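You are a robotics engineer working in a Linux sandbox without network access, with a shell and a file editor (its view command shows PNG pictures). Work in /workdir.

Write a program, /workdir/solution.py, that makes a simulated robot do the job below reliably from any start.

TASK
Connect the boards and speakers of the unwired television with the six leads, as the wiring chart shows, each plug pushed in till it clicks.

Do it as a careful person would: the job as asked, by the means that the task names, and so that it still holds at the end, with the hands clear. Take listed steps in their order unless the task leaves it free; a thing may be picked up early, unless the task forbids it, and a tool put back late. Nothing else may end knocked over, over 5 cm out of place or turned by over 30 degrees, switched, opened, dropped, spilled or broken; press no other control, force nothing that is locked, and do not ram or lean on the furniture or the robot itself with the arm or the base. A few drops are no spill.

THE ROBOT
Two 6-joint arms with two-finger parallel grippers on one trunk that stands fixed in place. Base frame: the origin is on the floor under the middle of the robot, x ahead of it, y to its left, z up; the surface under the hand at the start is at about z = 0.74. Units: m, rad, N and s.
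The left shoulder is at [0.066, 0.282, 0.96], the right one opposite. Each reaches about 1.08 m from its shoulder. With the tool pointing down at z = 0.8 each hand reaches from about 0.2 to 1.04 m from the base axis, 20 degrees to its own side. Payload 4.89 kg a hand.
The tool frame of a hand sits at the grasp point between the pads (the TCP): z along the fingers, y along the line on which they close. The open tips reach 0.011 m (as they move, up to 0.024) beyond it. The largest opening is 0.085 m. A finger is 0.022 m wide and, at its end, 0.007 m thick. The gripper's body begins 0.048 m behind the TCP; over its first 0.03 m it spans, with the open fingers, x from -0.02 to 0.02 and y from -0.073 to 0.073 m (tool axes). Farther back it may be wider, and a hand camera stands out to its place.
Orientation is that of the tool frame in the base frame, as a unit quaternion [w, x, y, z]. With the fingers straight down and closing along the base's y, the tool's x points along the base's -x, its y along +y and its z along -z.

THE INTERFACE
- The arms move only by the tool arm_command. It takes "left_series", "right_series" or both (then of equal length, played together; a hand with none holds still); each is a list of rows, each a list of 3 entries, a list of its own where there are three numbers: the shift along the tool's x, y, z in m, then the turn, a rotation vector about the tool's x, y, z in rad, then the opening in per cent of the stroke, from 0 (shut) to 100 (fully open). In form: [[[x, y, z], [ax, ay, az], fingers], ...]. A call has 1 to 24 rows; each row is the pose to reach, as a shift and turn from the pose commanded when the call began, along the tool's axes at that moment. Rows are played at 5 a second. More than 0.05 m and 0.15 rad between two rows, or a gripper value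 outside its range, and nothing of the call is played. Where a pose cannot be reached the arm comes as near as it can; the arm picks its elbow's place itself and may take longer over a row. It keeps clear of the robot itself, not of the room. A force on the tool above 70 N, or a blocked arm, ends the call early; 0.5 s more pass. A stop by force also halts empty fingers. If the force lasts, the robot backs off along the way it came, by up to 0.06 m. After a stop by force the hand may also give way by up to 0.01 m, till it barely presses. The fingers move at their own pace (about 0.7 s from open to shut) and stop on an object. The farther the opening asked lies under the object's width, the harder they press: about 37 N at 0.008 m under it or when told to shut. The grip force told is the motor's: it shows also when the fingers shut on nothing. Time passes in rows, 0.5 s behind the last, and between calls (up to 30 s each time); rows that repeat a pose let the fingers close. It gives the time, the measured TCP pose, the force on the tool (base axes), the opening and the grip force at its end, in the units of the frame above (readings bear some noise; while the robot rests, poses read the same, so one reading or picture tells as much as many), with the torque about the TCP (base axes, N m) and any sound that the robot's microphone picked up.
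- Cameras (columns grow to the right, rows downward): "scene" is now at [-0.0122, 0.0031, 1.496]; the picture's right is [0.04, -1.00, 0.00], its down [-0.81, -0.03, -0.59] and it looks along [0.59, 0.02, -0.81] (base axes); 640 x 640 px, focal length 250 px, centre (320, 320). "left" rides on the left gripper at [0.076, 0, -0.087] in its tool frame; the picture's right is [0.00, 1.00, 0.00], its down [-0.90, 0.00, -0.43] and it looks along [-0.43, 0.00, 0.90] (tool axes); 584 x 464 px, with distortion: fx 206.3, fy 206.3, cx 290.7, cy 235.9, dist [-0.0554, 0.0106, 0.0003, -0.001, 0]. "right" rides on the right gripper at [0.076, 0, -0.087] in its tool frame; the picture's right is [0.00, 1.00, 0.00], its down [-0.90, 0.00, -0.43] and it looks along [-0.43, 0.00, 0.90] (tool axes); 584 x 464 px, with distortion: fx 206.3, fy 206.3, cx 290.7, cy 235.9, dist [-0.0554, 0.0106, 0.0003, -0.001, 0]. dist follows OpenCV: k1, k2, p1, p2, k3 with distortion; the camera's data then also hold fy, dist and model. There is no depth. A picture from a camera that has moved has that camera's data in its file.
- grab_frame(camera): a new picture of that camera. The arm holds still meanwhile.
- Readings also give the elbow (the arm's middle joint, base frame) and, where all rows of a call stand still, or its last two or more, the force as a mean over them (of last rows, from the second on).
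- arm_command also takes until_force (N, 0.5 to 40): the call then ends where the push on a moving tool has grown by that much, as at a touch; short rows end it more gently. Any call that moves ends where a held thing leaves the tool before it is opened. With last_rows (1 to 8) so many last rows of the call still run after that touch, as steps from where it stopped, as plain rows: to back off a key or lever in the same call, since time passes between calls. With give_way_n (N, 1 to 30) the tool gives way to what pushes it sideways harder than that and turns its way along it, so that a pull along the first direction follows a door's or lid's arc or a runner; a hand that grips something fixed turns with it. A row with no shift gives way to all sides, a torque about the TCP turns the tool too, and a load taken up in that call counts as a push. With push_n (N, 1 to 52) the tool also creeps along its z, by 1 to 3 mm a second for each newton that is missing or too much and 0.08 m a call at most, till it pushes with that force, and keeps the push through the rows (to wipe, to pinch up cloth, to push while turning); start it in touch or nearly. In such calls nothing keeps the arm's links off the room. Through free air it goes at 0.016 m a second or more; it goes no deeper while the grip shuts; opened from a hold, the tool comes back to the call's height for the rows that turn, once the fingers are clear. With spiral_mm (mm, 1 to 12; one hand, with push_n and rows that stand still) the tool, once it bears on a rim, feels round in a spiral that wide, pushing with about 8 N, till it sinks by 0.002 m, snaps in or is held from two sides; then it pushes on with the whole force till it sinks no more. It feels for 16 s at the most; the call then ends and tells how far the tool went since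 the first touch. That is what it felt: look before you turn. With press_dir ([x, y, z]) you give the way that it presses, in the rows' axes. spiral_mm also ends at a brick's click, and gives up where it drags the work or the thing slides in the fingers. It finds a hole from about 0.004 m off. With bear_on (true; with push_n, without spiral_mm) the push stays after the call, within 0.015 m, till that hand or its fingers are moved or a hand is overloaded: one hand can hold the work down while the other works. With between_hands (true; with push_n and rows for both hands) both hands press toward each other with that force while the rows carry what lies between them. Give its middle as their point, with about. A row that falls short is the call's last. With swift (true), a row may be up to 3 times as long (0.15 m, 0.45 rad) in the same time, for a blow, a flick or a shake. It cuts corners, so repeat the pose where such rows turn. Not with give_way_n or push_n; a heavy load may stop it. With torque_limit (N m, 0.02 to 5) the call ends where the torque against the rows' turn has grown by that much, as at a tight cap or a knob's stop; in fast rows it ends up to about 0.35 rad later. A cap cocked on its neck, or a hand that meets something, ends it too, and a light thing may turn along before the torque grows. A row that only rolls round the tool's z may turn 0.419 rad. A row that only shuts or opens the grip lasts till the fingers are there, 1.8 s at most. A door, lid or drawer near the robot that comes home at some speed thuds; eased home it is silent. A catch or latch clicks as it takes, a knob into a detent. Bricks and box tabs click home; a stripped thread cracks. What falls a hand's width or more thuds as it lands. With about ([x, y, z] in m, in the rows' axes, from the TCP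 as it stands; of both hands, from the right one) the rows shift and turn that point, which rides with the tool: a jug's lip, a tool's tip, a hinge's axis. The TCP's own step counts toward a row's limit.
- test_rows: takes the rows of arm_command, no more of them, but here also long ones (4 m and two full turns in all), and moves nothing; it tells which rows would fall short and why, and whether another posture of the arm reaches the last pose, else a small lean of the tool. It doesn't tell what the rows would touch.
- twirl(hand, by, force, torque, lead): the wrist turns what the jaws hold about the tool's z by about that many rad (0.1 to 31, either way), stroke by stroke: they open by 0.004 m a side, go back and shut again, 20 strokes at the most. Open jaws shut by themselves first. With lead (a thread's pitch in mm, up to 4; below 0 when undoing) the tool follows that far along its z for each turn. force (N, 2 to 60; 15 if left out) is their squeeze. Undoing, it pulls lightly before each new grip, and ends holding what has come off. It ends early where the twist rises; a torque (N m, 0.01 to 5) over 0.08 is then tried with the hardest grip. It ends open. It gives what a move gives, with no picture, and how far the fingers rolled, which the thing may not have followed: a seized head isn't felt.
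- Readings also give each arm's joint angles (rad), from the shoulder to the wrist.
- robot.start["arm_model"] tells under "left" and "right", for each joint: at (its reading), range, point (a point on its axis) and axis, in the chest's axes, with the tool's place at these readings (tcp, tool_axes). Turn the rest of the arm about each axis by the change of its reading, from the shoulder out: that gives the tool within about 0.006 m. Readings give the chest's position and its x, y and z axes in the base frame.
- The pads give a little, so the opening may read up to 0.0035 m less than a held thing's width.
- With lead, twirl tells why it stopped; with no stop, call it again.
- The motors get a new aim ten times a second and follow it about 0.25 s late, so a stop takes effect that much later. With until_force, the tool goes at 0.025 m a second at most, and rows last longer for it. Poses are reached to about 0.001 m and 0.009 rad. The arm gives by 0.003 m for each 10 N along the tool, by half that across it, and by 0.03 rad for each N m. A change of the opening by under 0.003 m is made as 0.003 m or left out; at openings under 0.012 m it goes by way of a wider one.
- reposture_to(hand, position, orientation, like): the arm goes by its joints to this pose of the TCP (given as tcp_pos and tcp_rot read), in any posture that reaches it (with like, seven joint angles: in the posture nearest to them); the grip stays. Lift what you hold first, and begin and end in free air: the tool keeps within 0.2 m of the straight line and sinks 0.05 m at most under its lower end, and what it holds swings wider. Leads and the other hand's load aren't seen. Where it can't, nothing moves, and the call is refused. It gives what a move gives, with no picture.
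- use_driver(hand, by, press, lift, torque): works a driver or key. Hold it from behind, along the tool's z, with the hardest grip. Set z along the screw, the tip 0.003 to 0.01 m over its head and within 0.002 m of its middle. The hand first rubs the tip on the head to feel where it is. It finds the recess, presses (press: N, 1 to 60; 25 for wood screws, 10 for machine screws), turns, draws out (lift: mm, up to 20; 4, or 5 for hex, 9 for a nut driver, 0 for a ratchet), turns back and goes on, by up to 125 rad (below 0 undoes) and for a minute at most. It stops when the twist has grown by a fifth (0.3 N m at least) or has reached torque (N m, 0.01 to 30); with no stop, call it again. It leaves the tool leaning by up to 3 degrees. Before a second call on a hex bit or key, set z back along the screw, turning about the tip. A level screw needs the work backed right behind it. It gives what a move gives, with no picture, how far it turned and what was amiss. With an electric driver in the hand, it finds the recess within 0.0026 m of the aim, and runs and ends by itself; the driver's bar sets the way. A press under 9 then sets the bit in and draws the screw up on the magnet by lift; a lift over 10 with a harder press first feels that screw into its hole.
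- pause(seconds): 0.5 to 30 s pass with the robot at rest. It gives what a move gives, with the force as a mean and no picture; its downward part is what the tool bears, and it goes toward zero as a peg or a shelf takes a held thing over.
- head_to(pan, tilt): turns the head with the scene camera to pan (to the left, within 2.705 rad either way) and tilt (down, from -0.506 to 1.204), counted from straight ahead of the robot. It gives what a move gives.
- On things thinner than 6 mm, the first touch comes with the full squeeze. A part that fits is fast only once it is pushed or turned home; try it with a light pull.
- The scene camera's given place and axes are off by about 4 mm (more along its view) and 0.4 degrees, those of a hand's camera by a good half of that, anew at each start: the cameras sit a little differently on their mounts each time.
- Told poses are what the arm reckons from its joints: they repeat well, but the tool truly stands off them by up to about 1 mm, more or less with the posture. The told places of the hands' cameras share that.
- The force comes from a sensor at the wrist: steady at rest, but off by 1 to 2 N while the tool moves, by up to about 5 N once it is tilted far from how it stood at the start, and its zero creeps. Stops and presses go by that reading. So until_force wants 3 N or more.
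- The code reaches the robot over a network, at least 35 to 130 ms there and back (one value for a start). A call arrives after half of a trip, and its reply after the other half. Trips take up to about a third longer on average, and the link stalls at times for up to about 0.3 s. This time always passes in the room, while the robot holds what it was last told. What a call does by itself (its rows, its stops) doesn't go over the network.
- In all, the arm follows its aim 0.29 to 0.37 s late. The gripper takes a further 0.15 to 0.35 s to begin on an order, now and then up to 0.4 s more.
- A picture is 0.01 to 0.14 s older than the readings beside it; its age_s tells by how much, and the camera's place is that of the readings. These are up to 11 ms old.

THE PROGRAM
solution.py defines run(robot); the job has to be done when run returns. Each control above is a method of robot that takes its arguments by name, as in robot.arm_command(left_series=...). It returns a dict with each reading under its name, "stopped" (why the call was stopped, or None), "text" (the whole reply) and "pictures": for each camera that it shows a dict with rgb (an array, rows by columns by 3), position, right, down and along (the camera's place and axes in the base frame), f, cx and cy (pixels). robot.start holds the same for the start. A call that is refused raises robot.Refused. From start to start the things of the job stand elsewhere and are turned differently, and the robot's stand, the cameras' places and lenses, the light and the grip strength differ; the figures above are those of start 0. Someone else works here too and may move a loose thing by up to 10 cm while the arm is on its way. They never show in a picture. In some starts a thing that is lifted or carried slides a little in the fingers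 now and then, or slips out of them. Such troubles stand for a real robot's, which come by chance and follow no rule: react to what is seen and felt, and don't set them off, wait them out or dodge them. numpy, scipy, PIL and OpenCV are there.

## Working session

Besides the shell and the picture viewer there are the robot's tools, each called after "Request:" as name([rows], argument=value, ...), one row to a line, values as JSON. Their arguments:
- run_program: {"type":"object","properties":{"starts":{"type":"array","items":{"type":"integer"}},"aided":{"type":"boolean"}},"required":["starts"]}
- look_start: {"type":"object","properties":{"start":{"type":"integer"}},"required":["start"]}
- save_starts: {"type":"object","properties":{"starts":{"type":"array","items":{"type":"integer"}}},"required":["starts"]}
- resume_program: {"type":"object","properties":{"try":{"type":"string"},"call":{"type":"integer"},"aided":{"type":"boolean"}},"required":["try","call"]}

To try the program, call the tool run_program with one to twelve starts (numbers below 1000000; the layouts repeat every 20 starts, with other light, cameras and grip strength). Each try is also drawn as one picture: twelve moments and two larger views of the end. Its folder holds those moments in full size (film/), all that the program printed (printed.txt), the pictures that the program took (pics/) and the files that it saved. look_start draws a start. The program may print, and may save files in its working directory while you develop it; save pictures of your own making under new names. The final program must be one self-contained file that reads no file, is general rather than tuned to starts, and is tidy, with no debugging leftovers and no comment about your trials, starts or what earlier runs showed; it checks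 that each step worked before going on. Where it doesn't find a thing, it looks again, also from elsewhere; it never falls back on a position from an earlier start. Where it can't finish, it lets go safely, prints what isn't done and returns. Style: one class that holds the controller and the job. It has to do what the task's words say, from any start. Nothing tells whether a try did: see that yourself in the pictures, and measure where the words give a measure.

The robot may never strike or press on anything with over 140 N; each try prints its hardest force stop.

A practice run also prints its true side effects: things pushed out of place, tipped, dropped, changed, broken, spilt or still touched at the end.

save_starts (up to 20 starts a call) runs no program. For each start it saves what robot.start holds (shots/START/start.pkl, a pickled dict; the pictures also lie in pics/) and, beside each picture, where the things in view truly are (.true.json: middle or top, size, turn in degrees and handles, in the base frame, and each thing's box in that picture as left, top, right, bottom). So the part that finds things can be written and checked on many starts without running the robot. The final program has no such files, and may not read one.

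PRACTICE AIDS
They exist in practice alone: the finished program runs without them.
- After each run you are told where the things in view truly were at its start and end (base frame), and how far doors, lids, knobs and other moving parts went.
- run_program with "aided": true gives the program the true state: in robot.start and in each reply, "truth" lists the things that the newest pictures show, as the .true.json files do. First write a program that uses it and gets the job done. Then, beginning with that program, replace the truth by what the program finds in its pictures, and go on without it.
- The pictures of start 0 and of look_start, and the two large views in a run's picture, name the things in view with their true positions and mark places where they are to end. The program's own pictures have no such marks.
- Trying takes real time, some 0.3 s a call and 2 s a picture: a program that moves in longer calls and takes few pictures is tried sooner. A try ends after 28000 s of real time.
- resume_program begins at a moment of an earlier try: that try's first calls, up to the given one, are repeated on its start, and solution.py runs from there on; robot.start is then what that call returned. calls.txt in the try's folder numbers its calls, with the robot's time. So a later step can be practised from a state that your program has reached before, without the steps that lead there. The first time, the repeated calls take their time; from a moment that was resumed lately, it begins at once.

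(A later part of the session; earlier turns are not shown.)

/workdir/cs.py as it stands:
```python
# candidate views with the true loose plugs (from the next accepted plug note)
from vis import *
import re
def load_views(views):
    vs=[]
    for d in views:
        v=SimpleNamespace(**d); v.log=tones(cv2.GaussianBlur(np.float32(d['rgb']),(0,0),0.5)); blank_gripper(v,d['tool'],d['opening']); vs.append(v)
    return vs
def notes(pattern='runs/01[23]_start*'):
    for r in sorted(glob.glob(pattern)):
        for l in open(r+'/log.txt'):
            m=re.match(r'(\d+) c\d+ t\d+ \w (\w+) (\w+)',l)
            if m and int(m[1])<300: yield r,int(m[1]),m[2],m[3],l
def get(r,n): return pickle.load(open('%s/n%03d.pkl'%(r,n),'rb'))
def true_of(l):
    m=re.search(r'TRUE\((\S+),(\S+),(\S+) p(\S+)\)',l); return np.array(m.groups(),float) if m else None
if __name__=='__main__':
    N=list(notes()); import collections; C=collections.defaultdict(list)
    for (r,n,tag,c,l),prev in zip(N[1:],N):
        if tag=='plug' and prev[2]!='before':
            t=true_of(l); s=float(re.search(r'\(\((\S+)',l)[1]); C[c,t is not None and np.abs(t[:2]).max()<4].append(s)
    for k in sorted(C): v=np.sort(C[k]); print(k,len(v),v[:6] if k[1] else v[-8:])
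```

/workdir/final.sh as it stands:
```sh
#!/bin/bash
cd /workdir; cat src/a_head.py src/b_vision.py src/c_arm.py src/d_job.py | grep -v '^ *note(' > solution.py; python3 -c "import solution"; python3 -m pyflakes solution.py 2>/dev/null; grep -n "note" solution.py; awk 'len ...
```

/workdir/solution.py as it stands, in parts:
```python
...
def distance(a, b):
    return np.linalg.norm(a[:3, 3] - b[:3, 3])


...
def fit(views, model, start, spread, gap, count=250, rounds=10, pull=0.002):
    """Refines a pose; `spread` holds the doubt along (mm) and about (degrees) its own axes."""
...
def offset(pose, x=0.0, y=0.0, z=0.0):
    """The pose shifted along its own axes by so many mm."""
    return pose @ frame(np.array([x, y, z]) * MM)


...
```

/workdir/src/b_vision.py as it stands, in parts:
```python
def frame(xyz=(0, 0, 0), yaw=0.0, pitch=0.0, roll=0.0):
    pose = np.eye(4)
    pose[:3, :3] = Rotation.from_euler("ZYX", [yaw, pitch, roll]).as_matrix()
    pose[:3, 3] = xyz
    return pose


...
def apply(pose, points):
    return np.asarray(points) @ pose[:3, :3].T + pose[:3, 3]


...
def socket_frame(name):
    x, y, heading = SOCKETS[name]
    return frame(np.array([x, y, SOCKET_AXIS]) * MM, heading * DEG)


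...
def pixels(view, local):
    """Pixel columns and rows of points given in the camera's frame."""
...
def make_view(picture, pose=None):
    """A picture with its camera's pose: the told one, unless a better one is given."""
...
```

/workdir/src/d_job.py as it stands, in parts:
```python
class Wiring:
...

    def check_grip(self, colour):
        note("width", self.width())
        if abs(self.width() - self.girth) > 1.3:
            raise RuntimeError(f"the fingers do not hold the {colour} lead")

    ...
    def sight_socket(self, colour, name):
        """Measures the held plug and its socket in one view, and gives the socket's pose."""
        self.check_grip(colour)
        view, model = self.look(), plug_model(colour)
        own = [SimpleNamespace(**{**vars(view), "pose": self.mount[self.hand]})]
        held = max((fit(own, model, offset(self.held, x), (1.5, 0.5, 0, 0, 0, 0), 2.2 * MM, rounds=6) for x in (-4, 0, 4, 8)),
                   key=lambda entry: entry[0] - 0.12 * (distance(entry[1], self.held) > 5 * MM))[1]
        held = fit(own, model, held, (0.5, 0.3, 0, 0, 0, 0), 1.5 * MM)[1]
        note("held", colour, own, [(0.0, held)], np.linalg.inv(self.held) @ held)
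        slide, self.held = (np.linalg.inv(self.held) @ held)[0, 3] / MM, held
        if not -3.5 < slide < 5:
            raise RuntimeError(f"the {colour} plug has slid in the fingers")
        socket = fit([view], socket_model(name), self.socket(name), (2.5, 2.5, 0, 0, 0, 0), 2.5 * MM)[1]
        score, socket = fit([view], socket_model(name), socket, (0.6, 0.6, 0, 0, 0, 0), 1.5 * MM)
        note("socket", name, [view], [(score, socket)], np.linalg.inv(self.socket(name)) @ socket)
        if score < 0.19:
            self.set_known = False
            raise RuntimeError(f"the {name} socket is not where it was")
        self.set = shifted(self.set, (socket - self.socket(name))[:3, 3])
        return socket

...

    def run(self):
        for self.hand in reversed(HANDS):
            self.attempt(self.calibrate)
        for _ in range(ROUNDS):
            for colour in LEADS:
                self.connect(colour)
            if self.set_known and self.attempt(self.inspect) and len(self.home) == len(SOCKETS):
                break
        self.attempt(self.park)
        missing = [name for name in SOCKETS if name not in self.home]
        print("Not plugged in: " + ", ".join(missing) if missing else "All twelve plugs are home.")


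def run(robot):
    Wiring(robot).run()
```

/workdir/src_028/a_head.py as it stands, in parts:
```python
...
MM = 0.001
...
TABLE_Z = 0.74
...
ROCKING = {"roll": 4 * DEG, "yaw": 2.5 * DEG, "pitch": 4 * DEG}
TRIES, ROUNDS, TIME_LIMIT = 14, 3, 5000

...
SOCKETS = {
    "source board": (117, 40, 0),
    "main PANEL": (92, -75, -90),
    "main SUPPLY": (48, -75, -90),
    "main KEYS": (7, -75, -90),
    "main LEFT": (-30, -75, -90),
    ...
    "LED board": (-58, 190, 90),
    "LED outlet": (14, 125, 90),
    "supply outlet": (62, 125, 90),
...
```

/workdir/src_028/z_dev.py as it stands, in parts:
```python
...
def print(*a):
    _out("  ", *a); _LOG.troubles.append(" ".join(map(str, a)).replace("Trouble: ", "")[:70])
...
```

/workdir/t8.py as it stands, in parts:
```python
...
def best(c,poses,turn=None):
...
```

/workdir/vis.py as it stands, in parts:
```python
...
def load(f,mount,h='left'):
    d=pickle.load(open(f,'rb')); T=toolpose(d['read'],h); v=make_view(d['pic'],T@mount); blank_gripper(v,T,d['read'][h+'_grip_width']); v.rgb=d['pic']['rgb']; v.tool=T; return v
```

Request:
resume_program(try="runs/028_start159", call=305)

```text
start 159: the program ran to its end; ended at 750 s after 16 calls; force stops 0; side effects: none; picture: runs/031_start159/film.png
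truly, at the start (base frame, m): white lead middle [0.84, -0.205, 0.751]; white lead plug middle [0.746, -0.202, 0.752], turned -1.0 degrees; white lead plug middle [0.934, -0.208, 0.752], turned 177.0 degrees; red lead middle [0.84, 0.42, 0.751]; red lead plug middle [0.723, 0.42, 0.752], turned 0.0 degrees; red lead plug middle [0.957, 0.42, 0.752], turned -180.0 degrees; yellow lead middle [0.84, 0.48, 0.751]; yellow lead plug middle [0.736, 0.48, 0.752], turned 5.0 degrees; yellow lead plug middle [0.944, 0.48, 0.752], turned 175.0 degrees; grey lead middle [0.838, -0.265, 0.751]; grey lead plug middle [0.732, -0.262, 0.752], turned -4.0 degrees; grey lead plug middle [0.945, -0.268, 0.752], turned 180.0 degrees; blue lead middle [0.837, -0.32, 0.75]; blue lead plug middle [0.7, -0.316, 0.752], turned -8.0 degrees; blue lead plug middle [0.973, -0.324, 0.752], turned 178.0 degrees; green lead middle [0.84, 0.54, 0.751]
truly, at the end (base frame, m): white lead middle [0.926, 0.151, 0.771]; white lead plug middle [0.938, 0.058, 0.778], turned 7.0 degrees; white lead plug middle [0.901, 0.241, 0.768], turned -72.0 degrees; red lead middle [0.84, 0.42, 0.751]; yellow lead middle [0.815, 0.236, 0.772]; grey lead middle [0.822, 0.136, 0.774]; grey lead plug middle [0.736, 0.15, 0.778], turned 7.0 degrees; grey lead plug middle [0.853, 0.059, 0.778], turned 89.0 degrees; blue lead middle [0.82, 0.185, 0.769]; blue lead plug middle [0.816, 0.058, 0.778], turned 67.0 degrees; unwired television middle [0.85, 0.13, 0.773], turned -90.0 degrees; wiring board middle [0.84, 0.22, 0.744], turned -90.0 degrees; wiring chart middle [1.124, 0.141, 0.873], turned -90.0 degrees; lead board middle [0.838, -0.26, 0.744], turned -92.0 degrees
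True
width 26.70
held white p1 (0.00) <-0.1 0.3 0.0|-0.0 0.0 -0.0>
socket main PANEL p1 (0.51) <1.8 0.8 0.0|0.0 -0.0 0.0>
roof 9.38 7.38 -0.00
push straight [-3.25 0.02 0.20] [14.70 2.18 -1.00] False
push roll [-1.42 0.37 0.13] [4.80 -0.71 -0.30] False
push yaw [-0.75 0.49 0.20] [8.00 1.49 -0.30] True
push roll [0.62 0.59 -0.03] [8.80 0.69 0.00] False
seated main PANEL p2 (0.43) [0.43 0.31 0.11 0.16] gap -0.09
```

```bash
cd /workdir && python3 - <<'E'
def edit(p,pairs):
    s=open(p).read()
    for a,b in pairs:
        assert s.count(a)==1,(s.count(a),a)
        s=s.replace(a,b)
    open(p,'w').write(s)
edit('src/a_head.py',[('TRIES, ROUNDS, TIME_LIMIT = 14, 3, 5000','TRIES, ROUNDS, TIME_LIMIT = 14, 3, 5000  # Steps for a lead in a round, rounds, and seconds in all.')])
edit('src/d_job.py',[('''        held = max((fit(own, model, offset(self.held, x), (1.5, 0.5, 0, 0, 0, 0), 2.2 * MM, rounds=6) for x in (-4, 0, 4, 8)),
                   key=lambda entry: entry[0] - 0.12 * (distance(entry[1], self.held) > 5 * MM))[1]
''','''        fits = [fit(own, model, offset(self.held, x), (1.5, 0.5, 0, 0, 0, 0), 2.2 * MM, rounds=6) for x in (-4, 0, 4, 8)]
        held = max(fits, key=lambda entry: entry[0] - 0.12 * (distance(entry[1], self.held) > 5 * MM))[1]
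'''),
('''    def check_grip(self, colour):
''','''    def check_grip(self, colour):
        """Makes sure that the fingers stand as far apart as the thing between them is wide."""
'''),
('''    def run(self):
''','''    def run(self):
        """Wires lead after lead, looks the work over, mends what is amiss and reports."""
''')])
E
./final.sh; grep -nE "open\(|pickle|truth|import " solution.py; grep -c "^class " solution.py; tail -32 solution.py; cp solution.py final_a.py; md5sum solution.py
```

```text
solution.py: 269: 127
8:from functools import lru_cache
9:from itertools import product
10:from types import SimpleNamespace
12:import cv2
13:import numpy as np
14:from scipy.spatial.transform import Rotation
1

    def connect(self, colour):
        """Plugs in both ends of a lead; if the second end keeps failing, starts over with the first."""
        ends, stalls = set(LEADS[colour].sockets), 0
        for _ in range(TRIES):
            plugged = self.home & ends
            if (plugged == ends and not self.home_in_doubt) or self.state["clock"] > TIME_LIMIT:
                return
            if len(plugged) == 1 and stalls >= 5:
                self.home -= plugged
                self.likely[colour] = [SOCKETS[name][:2] for name in plugged]
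            self.attempt(self.advance, colour)
            if self.held is not None:
                self.attempt(self.put_down, colour)
            stalls = stalls + 1 if self.home & ends == plugged and stalls < 5 else 0

    def run(self):
        """Wires lead after lead, looks the work over, mends what is amiss and reports."""
        for self.hand in reversed(HANDS):
            self.attempt(self.calibrate)
        for _ in range(ROUNDS):
            for colour in LEADS:
                self.connect(colour)
            if self.set_known and self.attempt(self.inspect) and len(self.home) == len(SOCKETS):
                break
        self.attempt(self.park)
        missing = [name for name in SOCKETS if name not in self.home]
        print("Not plugged in: " + ", ".join(missing) if missing else "All twelve plugs are home.")


def run(robot):
    Wiring(robot).run()
48e9709d3d2faa3d53d7f81316c5b2b5  solution.py
```

Request:
run_program(starts=[200,201,202,203,204,205,206,207,208,209,210,211])

```text
start 200: the program ran to its end; ended at 870 s after 394 calls; force stops 0; side effects: none; picture: runs/032_start200/film.png
truly, at the start (base frame, m): white lead middle [0.678, -0.199, 0.751]; white lead plug middle [0.584, -0.194, 0.752], turned -2.0 degrees; white lead plug middle [0.772, -0.203, 0.752], turned 176.0 degrees; red lead middle [0.64, 0.42, 0.751]; red lead plug middle [0.523, 0.42, 0.752], turned 0.0 degrees; red lead plug middle [0.757, 0.42, 0.752], turned -180.0 degrees; yellow lead middle [0.64, 0.48, 0.751]; yellow lead plug middle [0.536, 0.48, 0.752], turned 5.0 degrees; yellow lead plug middle [0.744, 0.48, 0.752], turned 175.0 degrees; grey lead middle [0.675, -0.258, 0.751]; grey lead plug middle [0.568, -0.253, 0.752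], turned -5.0 degrees; grey lead plug middle [0.781, -0.264, 0.752], turned 179.0 degrees; blue lead middle [0.672, -0.313, 0.75]; blue lead plug middle [0.536, -0.307, 0.752], turned -9.0 degrees; blue lead plug middle [0.808, -0.32, 0.752], turned 176.0 degrees; green lead middle [0.64, 0.54, 0.751]
truly, at the end (base frame, m): white lead middle [0.736, 0.135, 0.772]; white lead plug middle [0.738, 0.059, 0.778], turned -59.0 degrees; white lead plug middle [0.758, 0.17, 0.778], turned -159.0 degrees; red lead middle [0.713, 0.15, 0.776]; red lead plug middle [0.708, 0.251, 0.778], turned -124.0 degrees; red lead plug middle [0.694, 0.059, 0.778], turned 51.0 degrees; yellow lead middle [0.615, 0.236, 0.772]; yellow lead plug middle [0.588, 0.316, 0.778], turned -58.0 degrees; yellow lead plug middle [0.66, 0.251, 0.778], turned 91.0 degrees; grey lead middle [0.622, 0.136, 0.773]; grey lead plug middle [0.536, 0.15, 0.778], turned 87.0 degrees; grey lead plug middle [0.653, 0.059, 0.778], turned 176.0 degrees; blue lead middle [0.62, 0.185, 0.769]; blue lead plug middle [0.616, 0.059, 0.778], turned 1.0 degrees; green lead middle [0.554, 0.102, 0.773]; green lead plug middle [0.582, 0.059, 0.778], turned 94.0 degrees
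All twelve plugs are home.

start 201: the program ran to its end; ended at 1101 s after 477 calls; force stops 0; side effects: none; picture: runs/032_start201/film.png
truly, at the start (base frame, m): white lead middle [0.862, -0.246, 0.751]; white lead plug middle [0.768, -0.246, 0.752], turned 0.0 degrees; white lead plug middle [0.957, -0.248, 0.752], turned 178.0 degrees; red lead middle [0.84, 0.37, 0.751]; red lead plug middle [0.723, 0.37, 0.752], turned 0.0 degrees; red lead plug middle [0.957, 0.37, 0.752], turned -180.0 degrees; yellow lead middle [0.84, 0.43, 0.751]; yellow lead plug middle [0.736, 0.43, 0.752], turned 5.0 degrees; yellow lead plug middle [0.944, 0.43, 0.752], turned 175.0 degrees; grey lead middle [0.862, -0.306, 0.751]; grey lead plug middle [0.755, -0.305, 0.752], turned -3.0 degrees; grey lead plug middle [0.968, -0.308, 0.752], turned -179.0 degrees; blue lead middle [0.861, -0.361, 0.75]; blue lead plug middle [0.725, -0.36, 0.752], turned -7.0 degrees; blue lead plug middle [0.998, -0.363, 0.752], turned 179.0 degrees; green lead middle [0.84, 0.49, 0.751]
truly, at the end (base frame, m): white lead middle [0.919, 0.084, 0.773]; white lead plug middle [0.958, 0.119, 0.778], turned -111.0 degrees; red lead middle [0.923, 0.102, 0.781]; red lead plug middle [0.908, 0.2, 0.778], turned -86.0 degrees; red lead plug middle [0.894, 0.008, 0.778], turned 51.0 degrees; yellow lead middle [0.816, 0.185, 0.772]; yellow lead plug middle [0.788, 0.265, 0.778], turned -25.0 degrees; yellow lead plug middle [0.86, 0.2, 0.778], turned 83.0 degrees; grey lead middle [0.822, 0.085, 0.773]; grey lead plug middle [0.736, 0.099, 0.778], turned 87.0 degrees; grey lead plug middle [0.853, 0.008, 0.778], turned 179.0 degrees; blue lead middle [0.821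, 0.134, 0.769]; blue lead plug middle [0.752, 0.214, 0.778], turned -20.0 degrees; blue lead plug middle [0.816, 0.008, 0.778], turned -54.0 degrees; green lead middle [0.754, 0.051, 0.772]; green lead plug middle [0.782, 0.008, 0.778], turned 44.0 degrees
All twelve plugs are home.

start 202: the program ran to its end; ended at 1252 s after 529 calls; force stops 0; side effects: none; picture: runs/032_start202/film.png
truly, at the start (base frame, m): white lead middle [0.829, -0.282, 0.751]; white lead plug middle [0.735, -0.283, 0.752], turned 1.0 degrees; white lead plug middle [0.923, -0.281, 0.752], turned 180.0 degrees; red lead middle [0.84, 0.32, 0.751]; red lead plug middle [0.723, 0.32, 0.752], turned 0.0 degrees; red lead plug middle [0.957, 0.32, 0.752], turned -180.0 degrees; yellow lead middle [0.84, 0.38, 0.751]; yellow lead plug middle [0.736, 0.38, 0.752], turned 5.0 degrees; yellow lead plug middle [0.944, 0.38, 0.752], turned 175.0 degrees; grey lead middle [0.83, -0.342, 0.751]; grey lead plug middle [0.723, -0.343, 0.752], turned -2.0 degrees; grey lead plug middle [0.936, -0.341, 0.752], turned -178.0 degrees; blue lead middle [0.83, -0.397, 0.75]; blue lead plug middle [0.694, -0.398, 0.752], turned -5.0 degrees; blue lead plug middle [0.967, -0.395, 0.752], turned 180.0 degrees; green lead middle [0.84, 0.44, 0.751]
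truly, at the end (base frame, m): white lead middle [0.926, 0.034, 0.773]; white lead plug middle [0.965, 0.068, 0.778], turned 104.0 degrees; red lead middle [0.93, 0.05, 0.78]; red lead plug middle [0.917, 0.149, 0.778], turned -5.0 degrees; yellow lead middle [0.823, 0.136, 0.773]; yellow lead plug middle [0.797, 0.216, 0.778], turned -98.0 degrees; yellow lead plug middle [0.869, 0.15, 0.778], turned 3.0 degrees; grey lead middle [0.829, 0.035, 0.773]; grey lead plug middle [0.743, 0.05, 0.778], turned 93.0 degrees; grey lead plug middle [0.859, -0.042, 0.778], turned -38.0 degrees; blue lead middle [0.83, 0.083, 0.769]; blue lead plug middle [0.761, 0.165, 0.778], turned 178.0 degrees; blue lead plug middle [0.822, -0.041, 0.778], turned -15.0 degrees; green lead middle [0.76, 0.002, 0.773]; green lead plug middle [0.788, -0.041, 0.778], turned -83.0 degrees; green lead plug middle [0.732, -0.041, 0.778], turned 89.0 degrees
All twelve plugs are home.

start 203: the program ran to its end; ended at 930 s after 403 calls; force stops 0; side effects: none; picture: runs/032_start203/film.png
truly, at the start (base frame, m): white lead middle [0.777, -0.188, 0.751]; white lead plug middle [0.683, -0.184, 0.752], turned -2.0 degrees; white lead plug middle [0.871, -0.192, 0.752], turned 177.0 degrees; red lead middle [0.74, 0.42, 0.751]; red lead plug middle [0.623, 0.42, 0.752], turned 0.0 degrees; red lead plug middle [0.857, 0.42, 0.752], turned -180.0 degrees; yellow lead middle [0.74, 0.48, 0.751]; yellow lead plug middle [0.636, 0.48, 0.752], turned 5.0 degrees; yellow lead plug middle [0.844, 0.48, 0.752], turned 175.0 degrees; grey lead middle [0.774, -0.248, 0.751]; grey lead plug middle [0.668, -0.244, 0.752], turned -5.0 degrees; grey lead plug middle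 [0.881, -0.252, 0.752], turned 179.0 degrees; blue lead middle [0.772, -0.303, 0.75]; blue lead plug middle [0.635, -0.297, 0.752], turned -8.0 degrees; blue lead plug middle [0.908, -0.309, 0.752], turned 177.0 degrees; green lead middle [0.74, 0.54, 0.751]
truly, at the end (base frame, m): white lead middle [0.841, 0.133, 0.772]; white lead plug middle [0.838, 0.058, 0.778], turned -12.0 degrees; white lead plug middle [0.858, 0.169, 0.778], turned -145.0 degrees; red lead middle [0.814, 0.149, 0.772]; red lead plug middle [0.808, 0.25, 0.778], turned 107.0 degrees; red lead plug middle [0.794, 0.058, 0.778], turned -47.0 degrees; yellow lead middle [0.715, 0.236, 0.772]; yellow lead plug middle [0.688, 0.315, 0.778], turned -124.0 degrees; yellow lead plug middle [0.76, 0.25, 0.778], turned 29.0 degrees; grey lead middle [0.722, 0.135, 0.773]; grey lead plug middle [0.636, 0.149, 0.778], turned 86.0 degrees; grey lead plug middle [0.753, 0.058, 0.778], turned -32.0 degrees; blue lead middle [0.72, 0.185, 0.769]; blue lead plug middle [0.716, 0.058, 0.778], turned -117.0 degrees; green lead middle [0.654, 0.101, 0.773]; green lead plug middle [0.682, 0.058, 0.778], turned 123.0 degrees
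All twelve plugs are home.

start 204: the program ran to its end; ended at 1011 s after 469 calls; force stops 0; side effects: none; picture: runs/032_start204/film.png
truly, at the start (base frame, m): white lead middle [0.746, -0.194, 0.751]; white lead plug middle [0.651, -0.194, 0.752], turned 0.0 degrees; white lead plug middle [0.84, -0.195, 0.752], turned 179.0 degrees; red lead middle [0.74, 0.42, 0.751]; red lead plug middle [0.623, 0.42, 0.752], turned 0.0 degrees; red lead plug middle [0.857, 0.42, 0.752], turned -180.0 degrees; yellow lead middle [0.74, 0.48, 0.751]; yellow lead plug middle [0.636, 0.48, 0.752], turned 5.0 degrees; yellow lead plug middle [0.844, 0.48, 0.752], turned 175.0 degrees; grey lead middle [0.745, -0.254, 0.751]; grey lead plug middle [0.639, -0.254, 0.752], turned -3.0 degrees; grey lead plug middle [0.852, -0.255, 0.752], turned -179.0 degrees; blue lead middle [0.745, -0.309, 0.75]; blue lead plug middle [0.608, -0.308, 0.752], turned -6.0 degrees; blue lead plug middle [0.881, -0.31, 0.752], turned 179.0 degrees; green lead middle [0.74, 0.54, 0.751]
truly, at the end (base frame, m): white lead middle [0.84, 0.133, 0.772]; white lead plug middle [0.838, 0.059, 0.778], turned -26.0 degrees; white lead plug middle [0.858, 0.17, 0.778], turned -128.0 degrees; red lead middle [0.816, 0.15, 0.776]; red lead plug middle [0.794, 0.059, 0.778], turned -7.0 degrees; yellow lead middle [0.714, 0.237, 0.774]; grey lead middle [0.722, 0.136, 0.773]; grey lead plug middle [0.753, 0.059, 0.778], turned -179.0 degrees; blue lead middle [0.72, 0.185, 0.769]; blue lead plug middle [0.716, 0.059, 0.778], turned -91.0 degrees; green lead middle [0.654, 0.102, 0.773]; green lead plug middle [0.682, 0.059, 0.778], turned 48.0 degrees; green lead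 plug middle [0.626, 0.059, 0.778], turned 77.0 degrees; yellow cloth middle [0.72, 0.734, 0.76], its own corners [[0.627, 0.803, 0.741], [0.662, 0.702, 0.741], [0.783, 0.639, 0.741], [0.713, 0.82, 0.758]], 22% lying open
All twelve plugs are home.

start 205: the program ran to its end; ended at 911 s after 398 calls; force stops 0; side effects: none; picture: runs/032_start205/film.png
truly, at the start (base frame, m): white lead middle [0.746, -0.155, 0.751]; white lead plug middle [0.652, -0.158, 0.752], turned 2.0 degrees; white lead plug middle [0.84, -0.152, 0.752], turned -179.0 degrees; red lead middle [0.74, 0.47, 0.751]; red lead plug middle [0.623, 0.47, 0.752], turned 0.0 degrees; red lead plug middle [0.857, 0.47, 0.752], turned -180.0 degrees; yellow lead middle [0.74, 0.53, 0.751]; yellow lead plug middle [0.636, 0.53, 0.752], turned 5.0 degrees; yellow lead plug middle [0.844, 0.53, 0.752], turned 175.0 degrees; grey lead middle [0.747, -0.215, 0.751]; grey lead plug middle [0.641, -0.218, 0.752], turned -1.0 degrees; grey lead plug middle [0.854, -0.212, 0.752], turned -177.0 degrees; blue lead middle [0.749, -0.27, 0.75]; blue lead plug middle [0.612, -0.274, 0.752], turned -4.0 degrees; blue lead plug middle [0.885, -0.266, 0.752], turned -179.0 degrees; green lead middle [0.74, 0.59, 0.751]
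truly, at the end (base frame, m): white lead middle [0.817, 0.182, 0.772]; white lead plug middle [0.838, 0.109, 0.778], turned -129.0 degrees; white lead plug middle [0.858, 0.22, 0.778], turned 8.0 degrees; red lead middle [0.823, 0.202, 0.78]; red lead plug middle [0.808, 0.301, 0.778], turned -90.0 degrees; red lead plug middle [0.794, 0.109, 0.778], turned 19.0 degrees; yellow lead middle [0.714, 0.286, 0.772]; yellow lead plug middle [0.76, 0.301, 0.778], turned 88.0 degrees; grey lead middle [0.722, 0.186, 0.773]; grey lead plug middle [0.636, 0.2, 0.778], turned 148.0 degrees; grey lead plug middle [0.753, 0.109, 0.778], turned 69.0 degrees; blue lead middle [0.72, 0.235, 0.769]; blue lead plug middle [0.716, 0.109, 0.778], turned -87.0 degrees; green lead middle [0.654, 0.152, 0.773]; green lead plug middle [0.682, 0.109, 0.778], turned -94.0 degrees; green lead plug middle [0.626, 0.109, 0.778], turned 127.0 degrees
All twelve plugs are home.

start 206: the program ran to its end; ended at 934 s after 396 calls; force stops 0; side effects: none; picture: runs/032_start206/film.png
truly, at the start (base frame, m): white lead middle [0.746, -0.187, 0.751]; white lead plug middle [0.652, -0.189, 0.752], turned 1.0 degrees; white lead plug middle [0.84, -0.186, 0.752], turned -180.0 degrees; red lead middle [0.74, 0.42, 0.751]; red lead plug middle [0.623, 0.42, 0.752], turned 0.0 degrees; red lead plug middle [0.857, 0.42, 0.752], turned -180.0 degrees; yellow lead middle [0.74, 0.48, 0.751]; yellow lead plug middle [0.636, 0.48, 0.752], turned 5.0 degrees; yellow lead plug middle [0.844, 0.48, 0.752], turned 175.0 degrees; grey lead middle [0.747, -0.247, 0.751]; grey lead plug middle [0.64, -0.249, 0.752], turned -1.0 degrees; grey lead plug middle [0.854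, -0.245, 0.752], turned -177.0 degrees; blue lead middle [0.748, -0.302, 0.75]; blue lead plug middle [0.611, -0.305, 0.752], turned -5.0 degrees; blue lead plug middle [0.884, -0.3, 0.752], turned -180.0 degrees; green lead middle [0.74, 0.54, 0.751]
truly, at the end (base frame, m): white lead middle [0.841, 0.133, 0.772]; white lead plug middle [0.838, 0.059, 0.778], turned -46.0 degrees; white lead plug middle [0.858, 0.17, 0.778], turned -163.0 degrees; red lead middle [0.814, 0.149, 0.772]; red lead plug middle [0.808, 0.251, 0.778], turned 30.0 degrees; red lead plug middle [0.794, 0.059, 0.778], turned 36.0 degrees; yellow lead middle [0.715, 0.236, 0.772]; yellow lead plug middle [0.76, 0.251, 0.778], turned -54.0 degrees; grey lead middle [0.722, 0.136, 0.773]; grey lead plug middle [0.636, 0.15, 0.778], turned 178.0 degrees; grey lead plug middle [0.753, 0.059, 0.778], turned -70.0 degrees; blue lead middle [0.72, 0.185, 0.769]; blue lead plug middle [0.716, 0.059, 0.778], turned -83.0 degrees; green lead middle [0.654, 0.102, 0.773]; green lead plug middle [0.682, 0.059, 0.778], turned 97.0 degrees; green lead plug middle [0.626, 0.059, 0.778], turned 92.0 degrees
All twelve plugs are home.

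start 207: the program ran to its end; ended at 910 s after 406 calls; force stops 0; side effects: none; picture: runs/032_start207/film.png
truly, at the start (base frame, m): white lead middle [0.688, -0.243, 0.751]; white lead plug middle [0.593, -0.245, 0.752], turned 1.0 degrees; white lead plug middle [0.782, -0.242, 0.752], turned 180.0 degrees; red lead middle [0.69, 0.37, 0.751]; red lead plug middle [0.573, 0.37, 0.752], turned 0.0 degrees; red lead plug middle [0.807, 0.37, 0.752], turned -180.0 degrees; yellow lead middle [0.69, 0.43, 0.751]; yellow lead plug middle [0.586, 0.43, 0.752], turned 5.0 degrees; yellow lead plug middle [0.794, 0.43, 0.752], turned 175.0 degrees; grey lead middle [0.689, -0.303, 0.751]; grey lead plug middle [0.582, -0.305, 0.752], turned -1.0 degrees; blue lead middle [0.689, -0.358, 0.75]; blue lead plug middle [0.553, -0.36, 0.752], turned -5.0 degrees; green lead middle [0.69, 0.49, 0.751]; green lead plug middle [0.606, 0.49, 0.752], turned 1.0 degrees; green lead plug middle [0.774, 0.49, 0.752], turned 179.0 degrees
truly, at the end (base frame, m): white lead middle [0.769, 0.084, 0.772]; white lead plug middle [0.788, 0.008, 0.778], turned -90.0 degrees; white lead plug middle [0.808, 0.12, 0.778], turned 136.0 degrees; red lead middle [0.754, 0.103, 0.781]; red lead plug middle [0.758, 0.2, 0.778], turned 101.0 degrees; red lead plug middle [0.744, 0.009, 0.778], turned 91.0 degrees; yellow lead middle [0.665, 0.186, 0.772]; yellow lead plug middle [0.638, 0.266, 0.778], turned -52.0 degrees; yellow lead plug middle [0.71, 0.2, 0.778], turned 121.0 degrees; grey lead middle [0.672, 0.086, 0.773]; grey lead plug middle [0.586, 0.099, 0.778], turned 69.0 degrees; grey lead plug middle [0.703, 0.008, 0.778], turned 171.0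 degrees; blue lead middle [0.67, 0.135, 0.769]; blue lead plug middle [0.666, 0.008, 0.778], turned -88.0 degrees; green lead middle [0.604, 0.051, 0.772]; green lead plug middle [0.632, 0.008, 0.778], turned 66.0 degrees
All twelve plugs are home.

start 208: the program ran to its end; ended at 954 s after 410 calls; force stops 0; side effects: none; picture: runs/032_start208/film.png
truly, at the start (base frame, m): white lead middle [0.717, -0.252, 0.751]; white lead plug middle [0.622, -0.25, 0.752], turned -1.0 degrees; white lead plug middle [0.811, -0.254, 0.752], turned 178.0 degrees; red lead middle [0.69, 0.37, 0.751]; red lead plug middle [0.573, 0.37, 0.752], turned 0.0 degrees; red lead plug middle [0.807, 0.37, 0.752], turned -180.0 degrees; yellow lead middle [0.69, 0.43, 0.751]; yellow lead plug middle [0.586, 0.43, 0.752], turned 5.0 degrees; yellow lead plug middle [0.794, 0.43, 0.752], turned 175.0 degrees; grey lead middle [0.715, -0.312, 0.751]; grey lead plug middle [0.609, -0.309, 0.752], turned -4.0 degrees; grey lead plug middle [0.822, -0.315, 0.752], turned -180.0 degrees; blue lead middle [0.714, -0.367, 0.75]; blue lead plug middle [0.577, -0.364, 0.752], turned -7.0 degrees; blue lead plug middle [0.85, -0.37, 0.752], turned 178.0 degrees; green lead middle [0.69, 0.49, 0.751]
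truly, at the end (base frame, m): white lead middle [0.768, 0.085, 0.775]; white lead plug middle [0.788, 0.009, 0.778], turned -89.0 degrees; white lead plug middle [0.808, 0.12, 0.778], turned -37.0 degrees; red lead middle [0.773, 0.102, 0.781]; red lead plug middle [0.758, 0.201, 0.778], turned -97.0 degrees; red lead plug middle [0.744, 0.009, 0.778], turned 81.0 degrees; yellow lead middle [0.665, 0.186, 0.772]; yellow lead plug middle [0.71, 0.201, 0.778], turned 177.0 degrees; grey lead middle [0.672, 0.085, 0.773]; grey lead plug middle [0.586, 0.1, 0.778], turned 85.0 degrees; grey lead plug middle [0.703, 0.009, 0.778], turned -104.0 degrees; blue lead middle [0.67, 0.135, 0.769]; blue lead plug middle [0.666, 0.009, 0.778], turned -95.0 degrees; green lead middle [0.604, 0.052, 0.772]; green lead plug middle [0.632, 0.009, 0.778], turned -91.0 degrees; green lead plug middle [0.576, 0.008, 0.778], turned 77.0 degrees
All twelve plugs are home.

start 209: the program ran to its end; ended at 934 s after 408 calls; force stops 0; side effects: none; picture: runs/032_start209/film.png
truly, at the start (base frame, m): white lead middle [0.803, -0.142, 0.751]; white lead plug middle [0.709, -0.146, 0.752], turned 3.0 degrees; white lead plug middle [0.897, -0.138, 0.752], turned -179.0 degrees; red lead middle [0.79, 0.47, 0.751]; red lead plug middle [0.673, 0.47, 0.752], turned 0.0 degrees; red lead plug middle [0.907, 0.47, 0.752], turned -180.0 degrees; yellow lead middle [0.79, 0.53, 0.751]; yellow lead plug middle [0.686, 0.53, 0.752], turned 5.0 degrees; yellow lead plug middle [0.894, 0.53, 0.752], turned 175.0 degrees; grey lead middle [0.805, -0.202, 0.751]; grey lead plug middle [0.699, -0.206, 0.752], turned 0.0 degrees; grey lead plug middle [0.912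, -0.197, 0.752], turned -176.0 degrees; blue lead middle [0.807, -0.257, 0.75]; blue lead plug middle [0.671, -0.262, 0.752], turned -4.0 degrees; blue lead plug middle [0.944, -0.251, 0.752], turned -178.0 degrees; green lead middle [0.79, 0.59, 0.751]
truly, at the end (base frame, m): white lead middle [0.868, 0.184, 0.773]; white lead plug middle [0.888, 0.109, 0.778], turned -83.0 degrees; white lead plug middle [0.908, 0.22, 0.778], turned 110.0 degrees; red lead middle [0.873, 0.203, 0.781]; red lead plug middle [0.858, 0.301, 0.778], turned -171.0 degrees; red lead plug middle [0.844, 0.109, 0.778], turned 116.0 degrees; yellow lead middle [0.765, 0.286, 0.772]; yellow lead plug middle [0.81, 0.301, 0.778], turned 79.0 degrees; grey lead middle [0.772, 0.186, 0.773]; grey lead plug middle [0.686, 0.2, 0.778], turned 94.0 degrees; grey lead plug middle [0.803, 0.109, 0.778], turned -44.0 degrees; blue lead middle [0.77, 0.235, 0.769]; blue lead plug middle [0.766, 0.109, 0.778], turned -31.0 degrees; green lead middle [0.704, 0.152, 0.772]; green lead plug middle [0.732, 0.109, 0.778], turned 9.0 degrees; green lead plug middle [0.676, 0.109, 0.778], turned -12.0 degrees
All twelve plugs are home.

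start 210: the program ran to its end; ended at 950 s after 405 calls; force stops 0; side effects: none; picture: runs/032_start210/film.png
truly, at the start (base frame, m): white lead middle [0.802, -0.106, 0.751]; white lead plug middle [0.708, -0.108, 0.752], turned 1.0 degrees; white lead plug middle [0.896, -0.105, 0.752], turned 180.0 degrees; red lead middle [0.79, 0.52, 0.751]; red lead plug middle [0.673, 0.52, 0.752], turned 0.0 degrees; red lead plug middle [0.907, 0.52, 0.752], turned -180.0 degrees; yellow lead middle [0.79, 0.58, 0.751]; yellow lead plug middle [0.686, 0.58, 0.752], turned 5.0 degrees; yellow lead plug middle [0.894, 0.58, 0.752], turned 175.0 degrees; grey lead middle [0.803, -0.166, 0.751]; grey lead plug middle [0.696, -0.168, 0.752], turned -1.0 degrees; grey lead plug middle [0.91, -0.165, 0.752], turned -178.0 degrees; blue lead middle [0.804, -0.221, 0.75]; blue lead plug middle [0.667, -0.223, 0.752], turned -5.0 degrees; blue lead plug middle [0.94, -0.219, 0.752], turned 180.0 degrees; green lead middle [0.79, 0.64, 0.751]
truly, at the end (base frame, m): white lead middle [0.89, 0.234, 0.772]; white lead plug middle [0.888, 0.16, 0.778], turned -73.0 degrees; white lead plug middle [0.908, 0.27, 0.778], turned -175.0 degrees; red lead middle [0.864, 0.25, 0.771]; red lead plug middle [0.858, 0.351, 0.778], turned -166.0 degrees; red lead plug middle [0.844, 0.159, 0.778], turned -61.0 degrees; yellow lead middle [0.765, 0.337, 0.772]; yellow lead plug middle [0.738, 0.416, 0.778], turned -82.0 degrees; yellow lead plug middle [0.81, 0.351, 0.778], turned 78.0 degrees; grey lead middle [0.772, 0.236, 0.773]; grey lead plug middle [0.686, 0.25, 0.778], turned 90.0 degrees; grey lead plug middle [0.803, 0.159, 0.778], turned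 -10.0 degrees; blue lead middle [0.77, 0.285, 0.769]; blue lead plug middle [0.766, 0.159, 0.778], turned -86.0 degrees; green lead middle [0.703, 0.202, 0.773]; green lead plug middle [0.732, 0.159, 0.778], turned 34.0 degrees
All twelve plugs are home.

start 211: the program ran to its end; ended at 889 s after 399 calls; force stops 0; side effects: none; picture: runs/032_start211/film.png
truly, at the start (base frame, m): white lead middle [0.63, -0.249, 0.751]; white lead plug middle [0.536, -0.253, 0.752], turned 2.0 degrees; white lead plug middle [0.724, -0.246, 0.752], turned -179.0 degrees; red lead middle [0.64, 0.37, 0.751]; red lead plug middle [0.523, 0.37, 0.752], turned 0.0 degrees; red lead plug middle [0.757, 0.37, 0.752], turned -180.0 degrees; yellow lead middle [0.64, 0.43, 0.751]; yellow lead plug middle [0.536, 0.43, 0.752], turned 5.0 degrees; yellow lead plug middle [0.744, 0.43, 0.752], turned 175.0 degrees; grey lead middle [0.632, -0.309, 0.751]; grey lead plug middle [0.525, -0.313, 0.752], turned 0.0 degrees; grey lead plug middle [0.738, -0.306, 0.752], turned -176.0 degrees; blue lead middle [0.634, -0.364, 0.75]; blue lead plug middle [0.497, -0.369, 0.752], turned -4.0 degrees; blue lead plug middle [0.77, -0.36, 0.752], turned -179.0 degrees; green lead middle [0.64, 0.49, 0.751]
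truly, at the end (base frame, m): white lead middle [0.718, 0.085, 0.774]; white lead plug middle [0.738, 0.009, 0.778], turned 11.0 degrees; white lead plug middle [0.758, 0.12, 0.778], turned 107.0 degrees; red lead middle [0.723, 0.102, 0.781]; red lead plug middle [0.708, 0.201, 0.778], turned 52.0 degrees; red lead plug middle [0.694, 0.009, 0.778], turned 70.0 degrees; yellow lead middle [0.615, 0.186, 0.772]; yellow lead plug middle [0.588, 0.266, 0.778], turned -131.0 degrees; yellow lead plug middle [0.66, 0.201, 0.778], turned 103.0 degrees; grey lead middle [0.622, 0.086, 0.773]; grey lead plug middle [0.536, 0.1, 0.778], turned 88.0 degrees; grey lead plug middle [0.653, 0.009, 0.778], turned -86.0 degrees; blue lead middle [0.62, 0.135, 0.769]; blue lead plug middle [0.616, 0.009, 0.778], turned -84.0 degrees; green lead middle [0.554, 0.052, 0.773]; green lead plug middle [0.582, 0.009, 0.778], turned -98.0 degrees
All twelve plugs are home.
```

```bash
cd /workdir && d=runs/032_start204; tail -3 $d/calls.txt | cut -c1-200; head -c 400 $d/printed.txt; f=$(ls $d/pics/*.json | tail -1); echo $f; head -c 700 $f; echo; for s in $(seq 200 211); do echo -n "$s snaps $(grep -c snap runs/032_start$s/calls.txt) pops $(grep -c 'pop' runs/032_start$s/calls.txt) thuds $(grep -c thud runs/032_start$s/calls.txt) pics $(ls runs/032_start$s/pics/*.png | wc -l); "; done
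```

```text
467 1002.8 s grab_frame
468 1006.2 s arm_command
469 1011.1 s arm_command
All twelve plugs are home.
runs/032_start204/pics/522_left.json
{"position": [0.5997, 0.066, 0.9265], "right": [1.0, -0.0038, 0.006], "down": [-0.006, -0.9036, 0.4283], "along": [0.0038, -0.4284, -0.9036], "f": 206.3, "cx": 290.7, "cy": 235.9, "fy": 206.3, "dist": [-0.0554, 0.0106, 0.0003, -0.001, 0], "model": "radial", "age_s": 0.022}
200 snaps 0 pops 0 thuds 0 pics 70; 201 snaps 0 pops 0 thuds 0 pics 74; 202 snaps 0 pops 0 thuds 0 pics 77; 203 snaps 0 pops 0 thuds 0 pics 69; 204 snaps 0 pops 0 thuds 0 pics 98; 205 snaps 0 pops 0 thuds 0 pics 69; 206 snaps 0 pops 0 thuds 0 pics 68; 207 snaps 0 pops 0 thuds 0 pics 68; 208 snaps 0 pops 0 thuds 0 pics 68; 209 snaps 0 pops 0 thuds 0 pics 71; 210 snaps 0 pops 0 thuds 0 pics 69; 211 snaps 0 pops 0 thuds 0 pics 72; 
```

```bash
cd /workdir && cat > seats2.py <<'E'
# seats2.py run start:x,y ... : crops of each socket in the last pictures over it (x,y: true place of the grey plug at main KEYS)
from cs import *
import sys
rows=[]
for a in sys.argv[2:]:
    st,xy=a.split(':'); x,y=map(float,xy.split(',')); S=frame((x/1000-0.007,y/1000+0.071,TABLE_Z))
    J=[(f,json.load(open(f))) for f in sorted(glob.glob('runs/%s_start%s/pics/*.json'%(sys.argv[1],st)),key=lambda f:int(f.split('/')[-1].split('_')[0])) if 'scene' not in f and 'true' not in f][-17:]
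    row=[]
    for name in SOCKETS:
        P=S@socket_frame(name); best=None
        for f,j in J:
            pic=dict(j,rgb=np.zeros((4,4,3),np.uint8)); v=make_view(pic); loc=apply(np.linalg.inv(v.pose),P[:3,3]); u,w=pixels(v,loc)
            c=np.linalg.norm(loc)+(w>290)+(loc[2]<0.05)
            if best is None or c<best[0]: best=c,f,v
        c,f,v=best; rgb=cv2.imread(f[:-5]+'.png')
        xs=np.linspace(13,-21,126); ys=np.linspace(17,-17,126)
        pts=np.stack(np.broadcast_arrays(xs[:,None],ys,4.6),-1)*MM
        im=cv2.remap(rgb,*pixels(v,apply(np.linalg.inv(v.pose)@P,pts)),cv2.INTER_CUBIC).copy()
        if not row: cv2.putText(im,st,(2,12),0,.45,(255,0,255),1)
        row.append(im)
    rows.append(np.hstack(row))
cv2.imwrite('v/a.png',np.vstack(rows))
E
python3 seats2.py 032 200:653,59 201:853,8 202:859,-42 203:753,58 204:753,59 205:753,109 206:753,59 207:703,8 208:703,9 209:803,109 210:803,159 211:653,9
python3 - <<'E'
import json,glob
J=sorted(glob.glob('/workdir/runs/032_start204/pics/*.json'),key=lambda f:int(f.split('/')[-1].split('_')[0]))
print(' '.join('%s:%d,%d,%d'%(f.split('/')[-1][:5],*[1000*(p-o) for p,o in zip(json.load(open(f))['position'],(0.746,0.13,0.74))]) for f in J[50:]))
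E
```

```text
357_l:-157,410,142 375_l:-63,-123,173 388_l:-76,85,205 390_l:-32,101,196 393_l:-82,163,160 404_l:-121,-124,172 416_l:-87,160,186 418_l:-53,-64,187 421_l:-32,180,186 423_l:40,115,186 425_l:-10,115,187 427_l:-102,44,186 429_l:-16,-64,187 431_l:68,-64,187 433_l:108,15,186 435_l:88,115,187 437_l:24,-64,186 439_l:-88,-65,186 441_l:-143,-65,186 443_l:14,132,225 445_l:55,127,215 447_l:14,69,193 451_l:14,187,167 461_l:13,173,173 475_l:-89,160,186 477_l:-56,-64,185 479_l:-33,180,187 481_l:37,115,187 483_l:-105,45,186 485_l:-20,-64,186 487_l:66,-64,186 489_l:105,15,187 491_l:85,115,187 493_l:21,-64,186 495_l:-90,-64,186 497_l:-146,-64,186 499_l:-88,161,187 501_l:-56,-64,186 504_l:-34,180,187 506_l:37,115,186 508_l:-105,45,186 510_l:-19,-64,186 512_l:65,-64,186 514_l:106,15,187 516_l:86,115,187 518_l:21,-64,186 520_l:-90,-64,186 522_l:-146,-64,186
```

View /workdir/v/a.png

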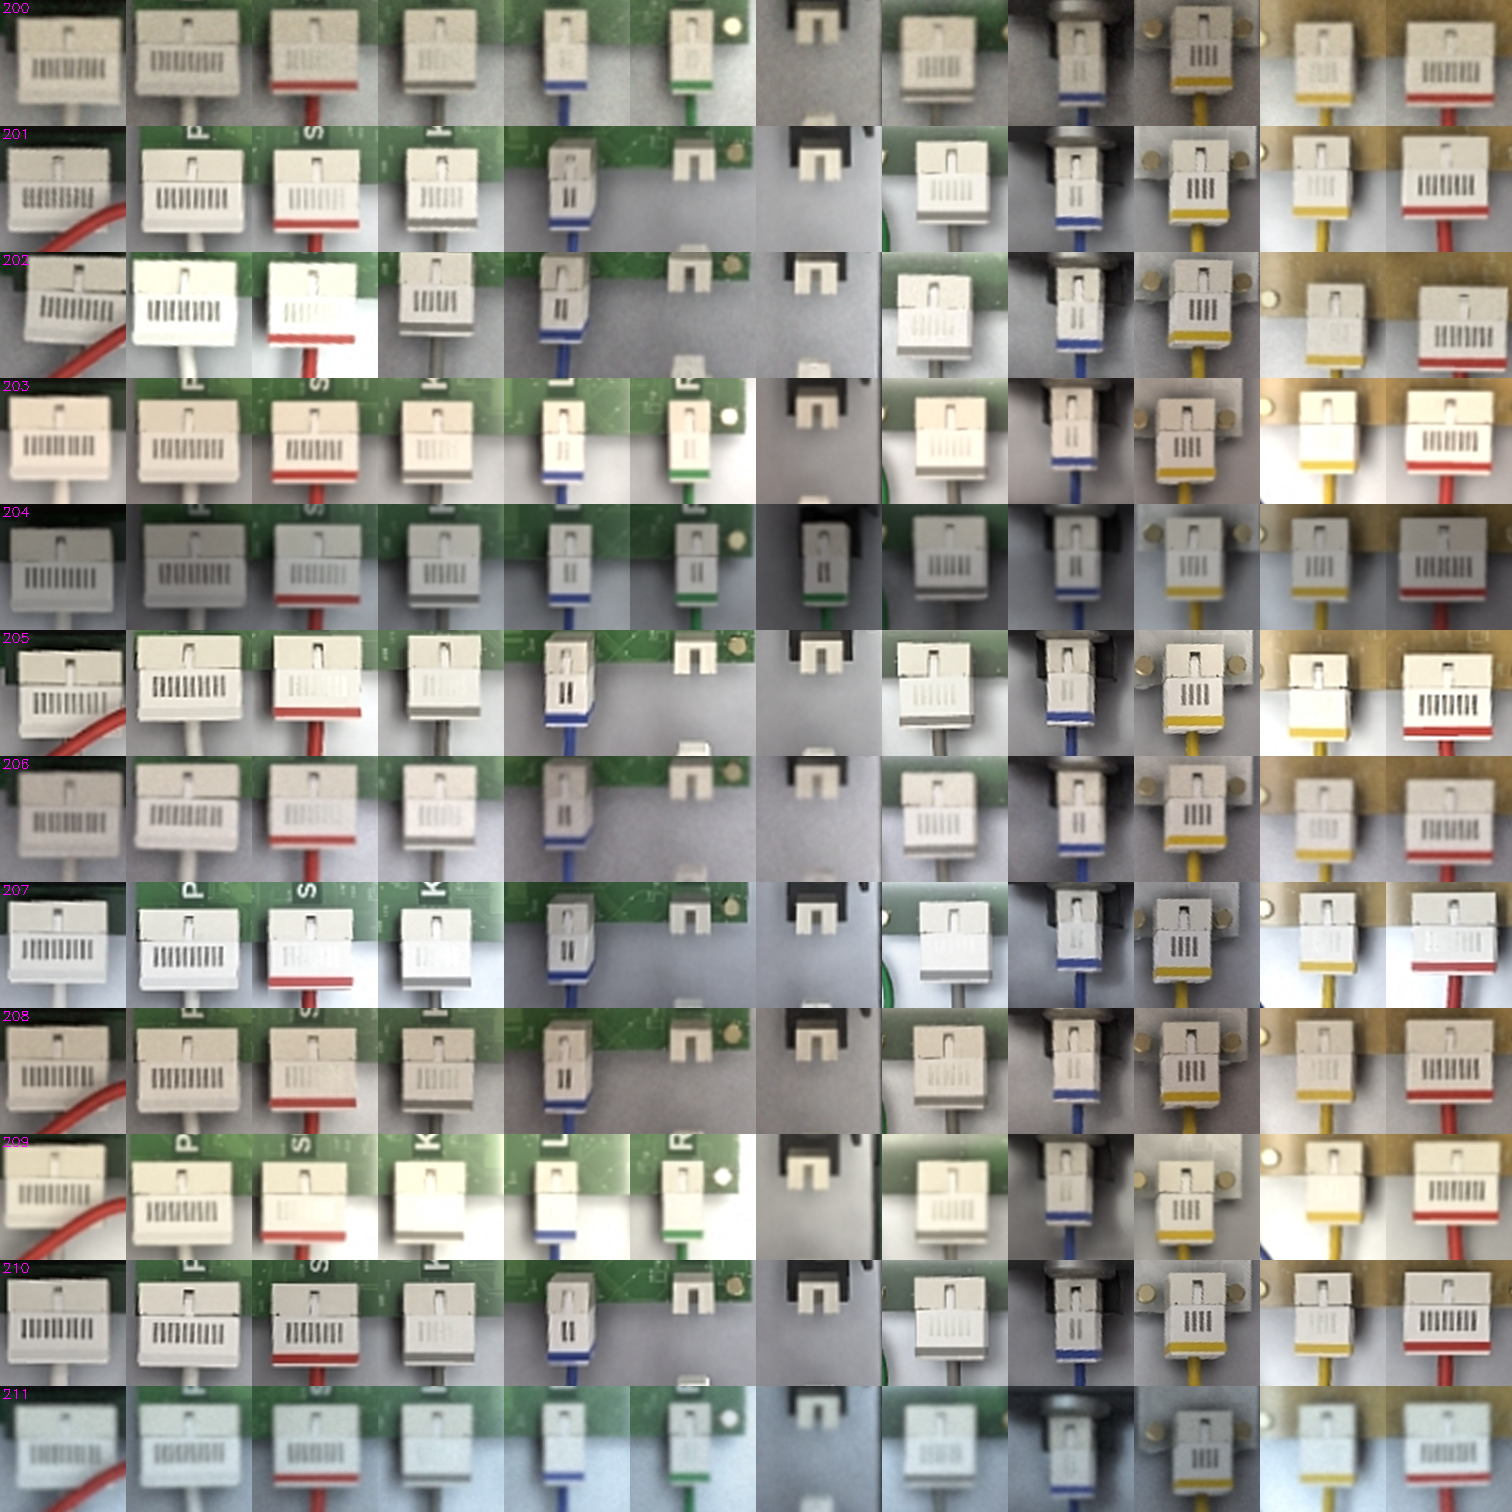

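```bash
cd /workdir && python3 - <<'E'
s=open('seats2.py').read()
s=s.replace("    row=[]\n","    low=max(i for i,(f,j) in enumerate([(0,{'position':[0,0,0]})]+J) if j['position'][2]<0.918); J=J[low:]; print(st,len(J),end='; ')\n    row=[]\n")
open('seats2.py','w').write(s)
E
python3 seats2.py 032 200:653,59 201:853,8 202:859,-42 203:753,58 204:753,59 205:753,109 206:753,59 207:703,8 208:703,9 209:803,109 210:803,159 211:653,9
python3 - <<'E'
exec(open('/workdir/vis.py').read())
P=frame((0.746,0.13,TABLE_Z))@socket_frame('LED outlet'); ims=[]
for n in ('423','425','481','506'):
    f='/workdir/runs/032_start204/pics/%s_left'%n; v=make_view(dict(json.load(open(f+'.json')),rgb=np.zeros((4,4,3),np.uint8)))
    pts=np.stack(np.broadcast_arrays(np.linspace(15,-35,250)[:,None],np.linspace(25,-25,250),4.6),-1)*MM
    im=cv2.convertScaleAbs(cv2.remap(cv2.imread(f+'.png'),*pixels(v,apply(np.linalg.inv(v.pose)@P,pts)),cv2.INTER_CUBIC),alpha=1.6); cv2.putText(im,n,(2,14),0,.5,(255,0,255),1); ims.append(im)
cv2.imwrite('/workdir/v/b.png',np.hstack(ims))
E
```

```text
200 13; 201 12; 202 12; 203 13; 204 17; 205 12; 206 12; 207 12; 208 12; 209 14; 210 12; 211 14; 
```

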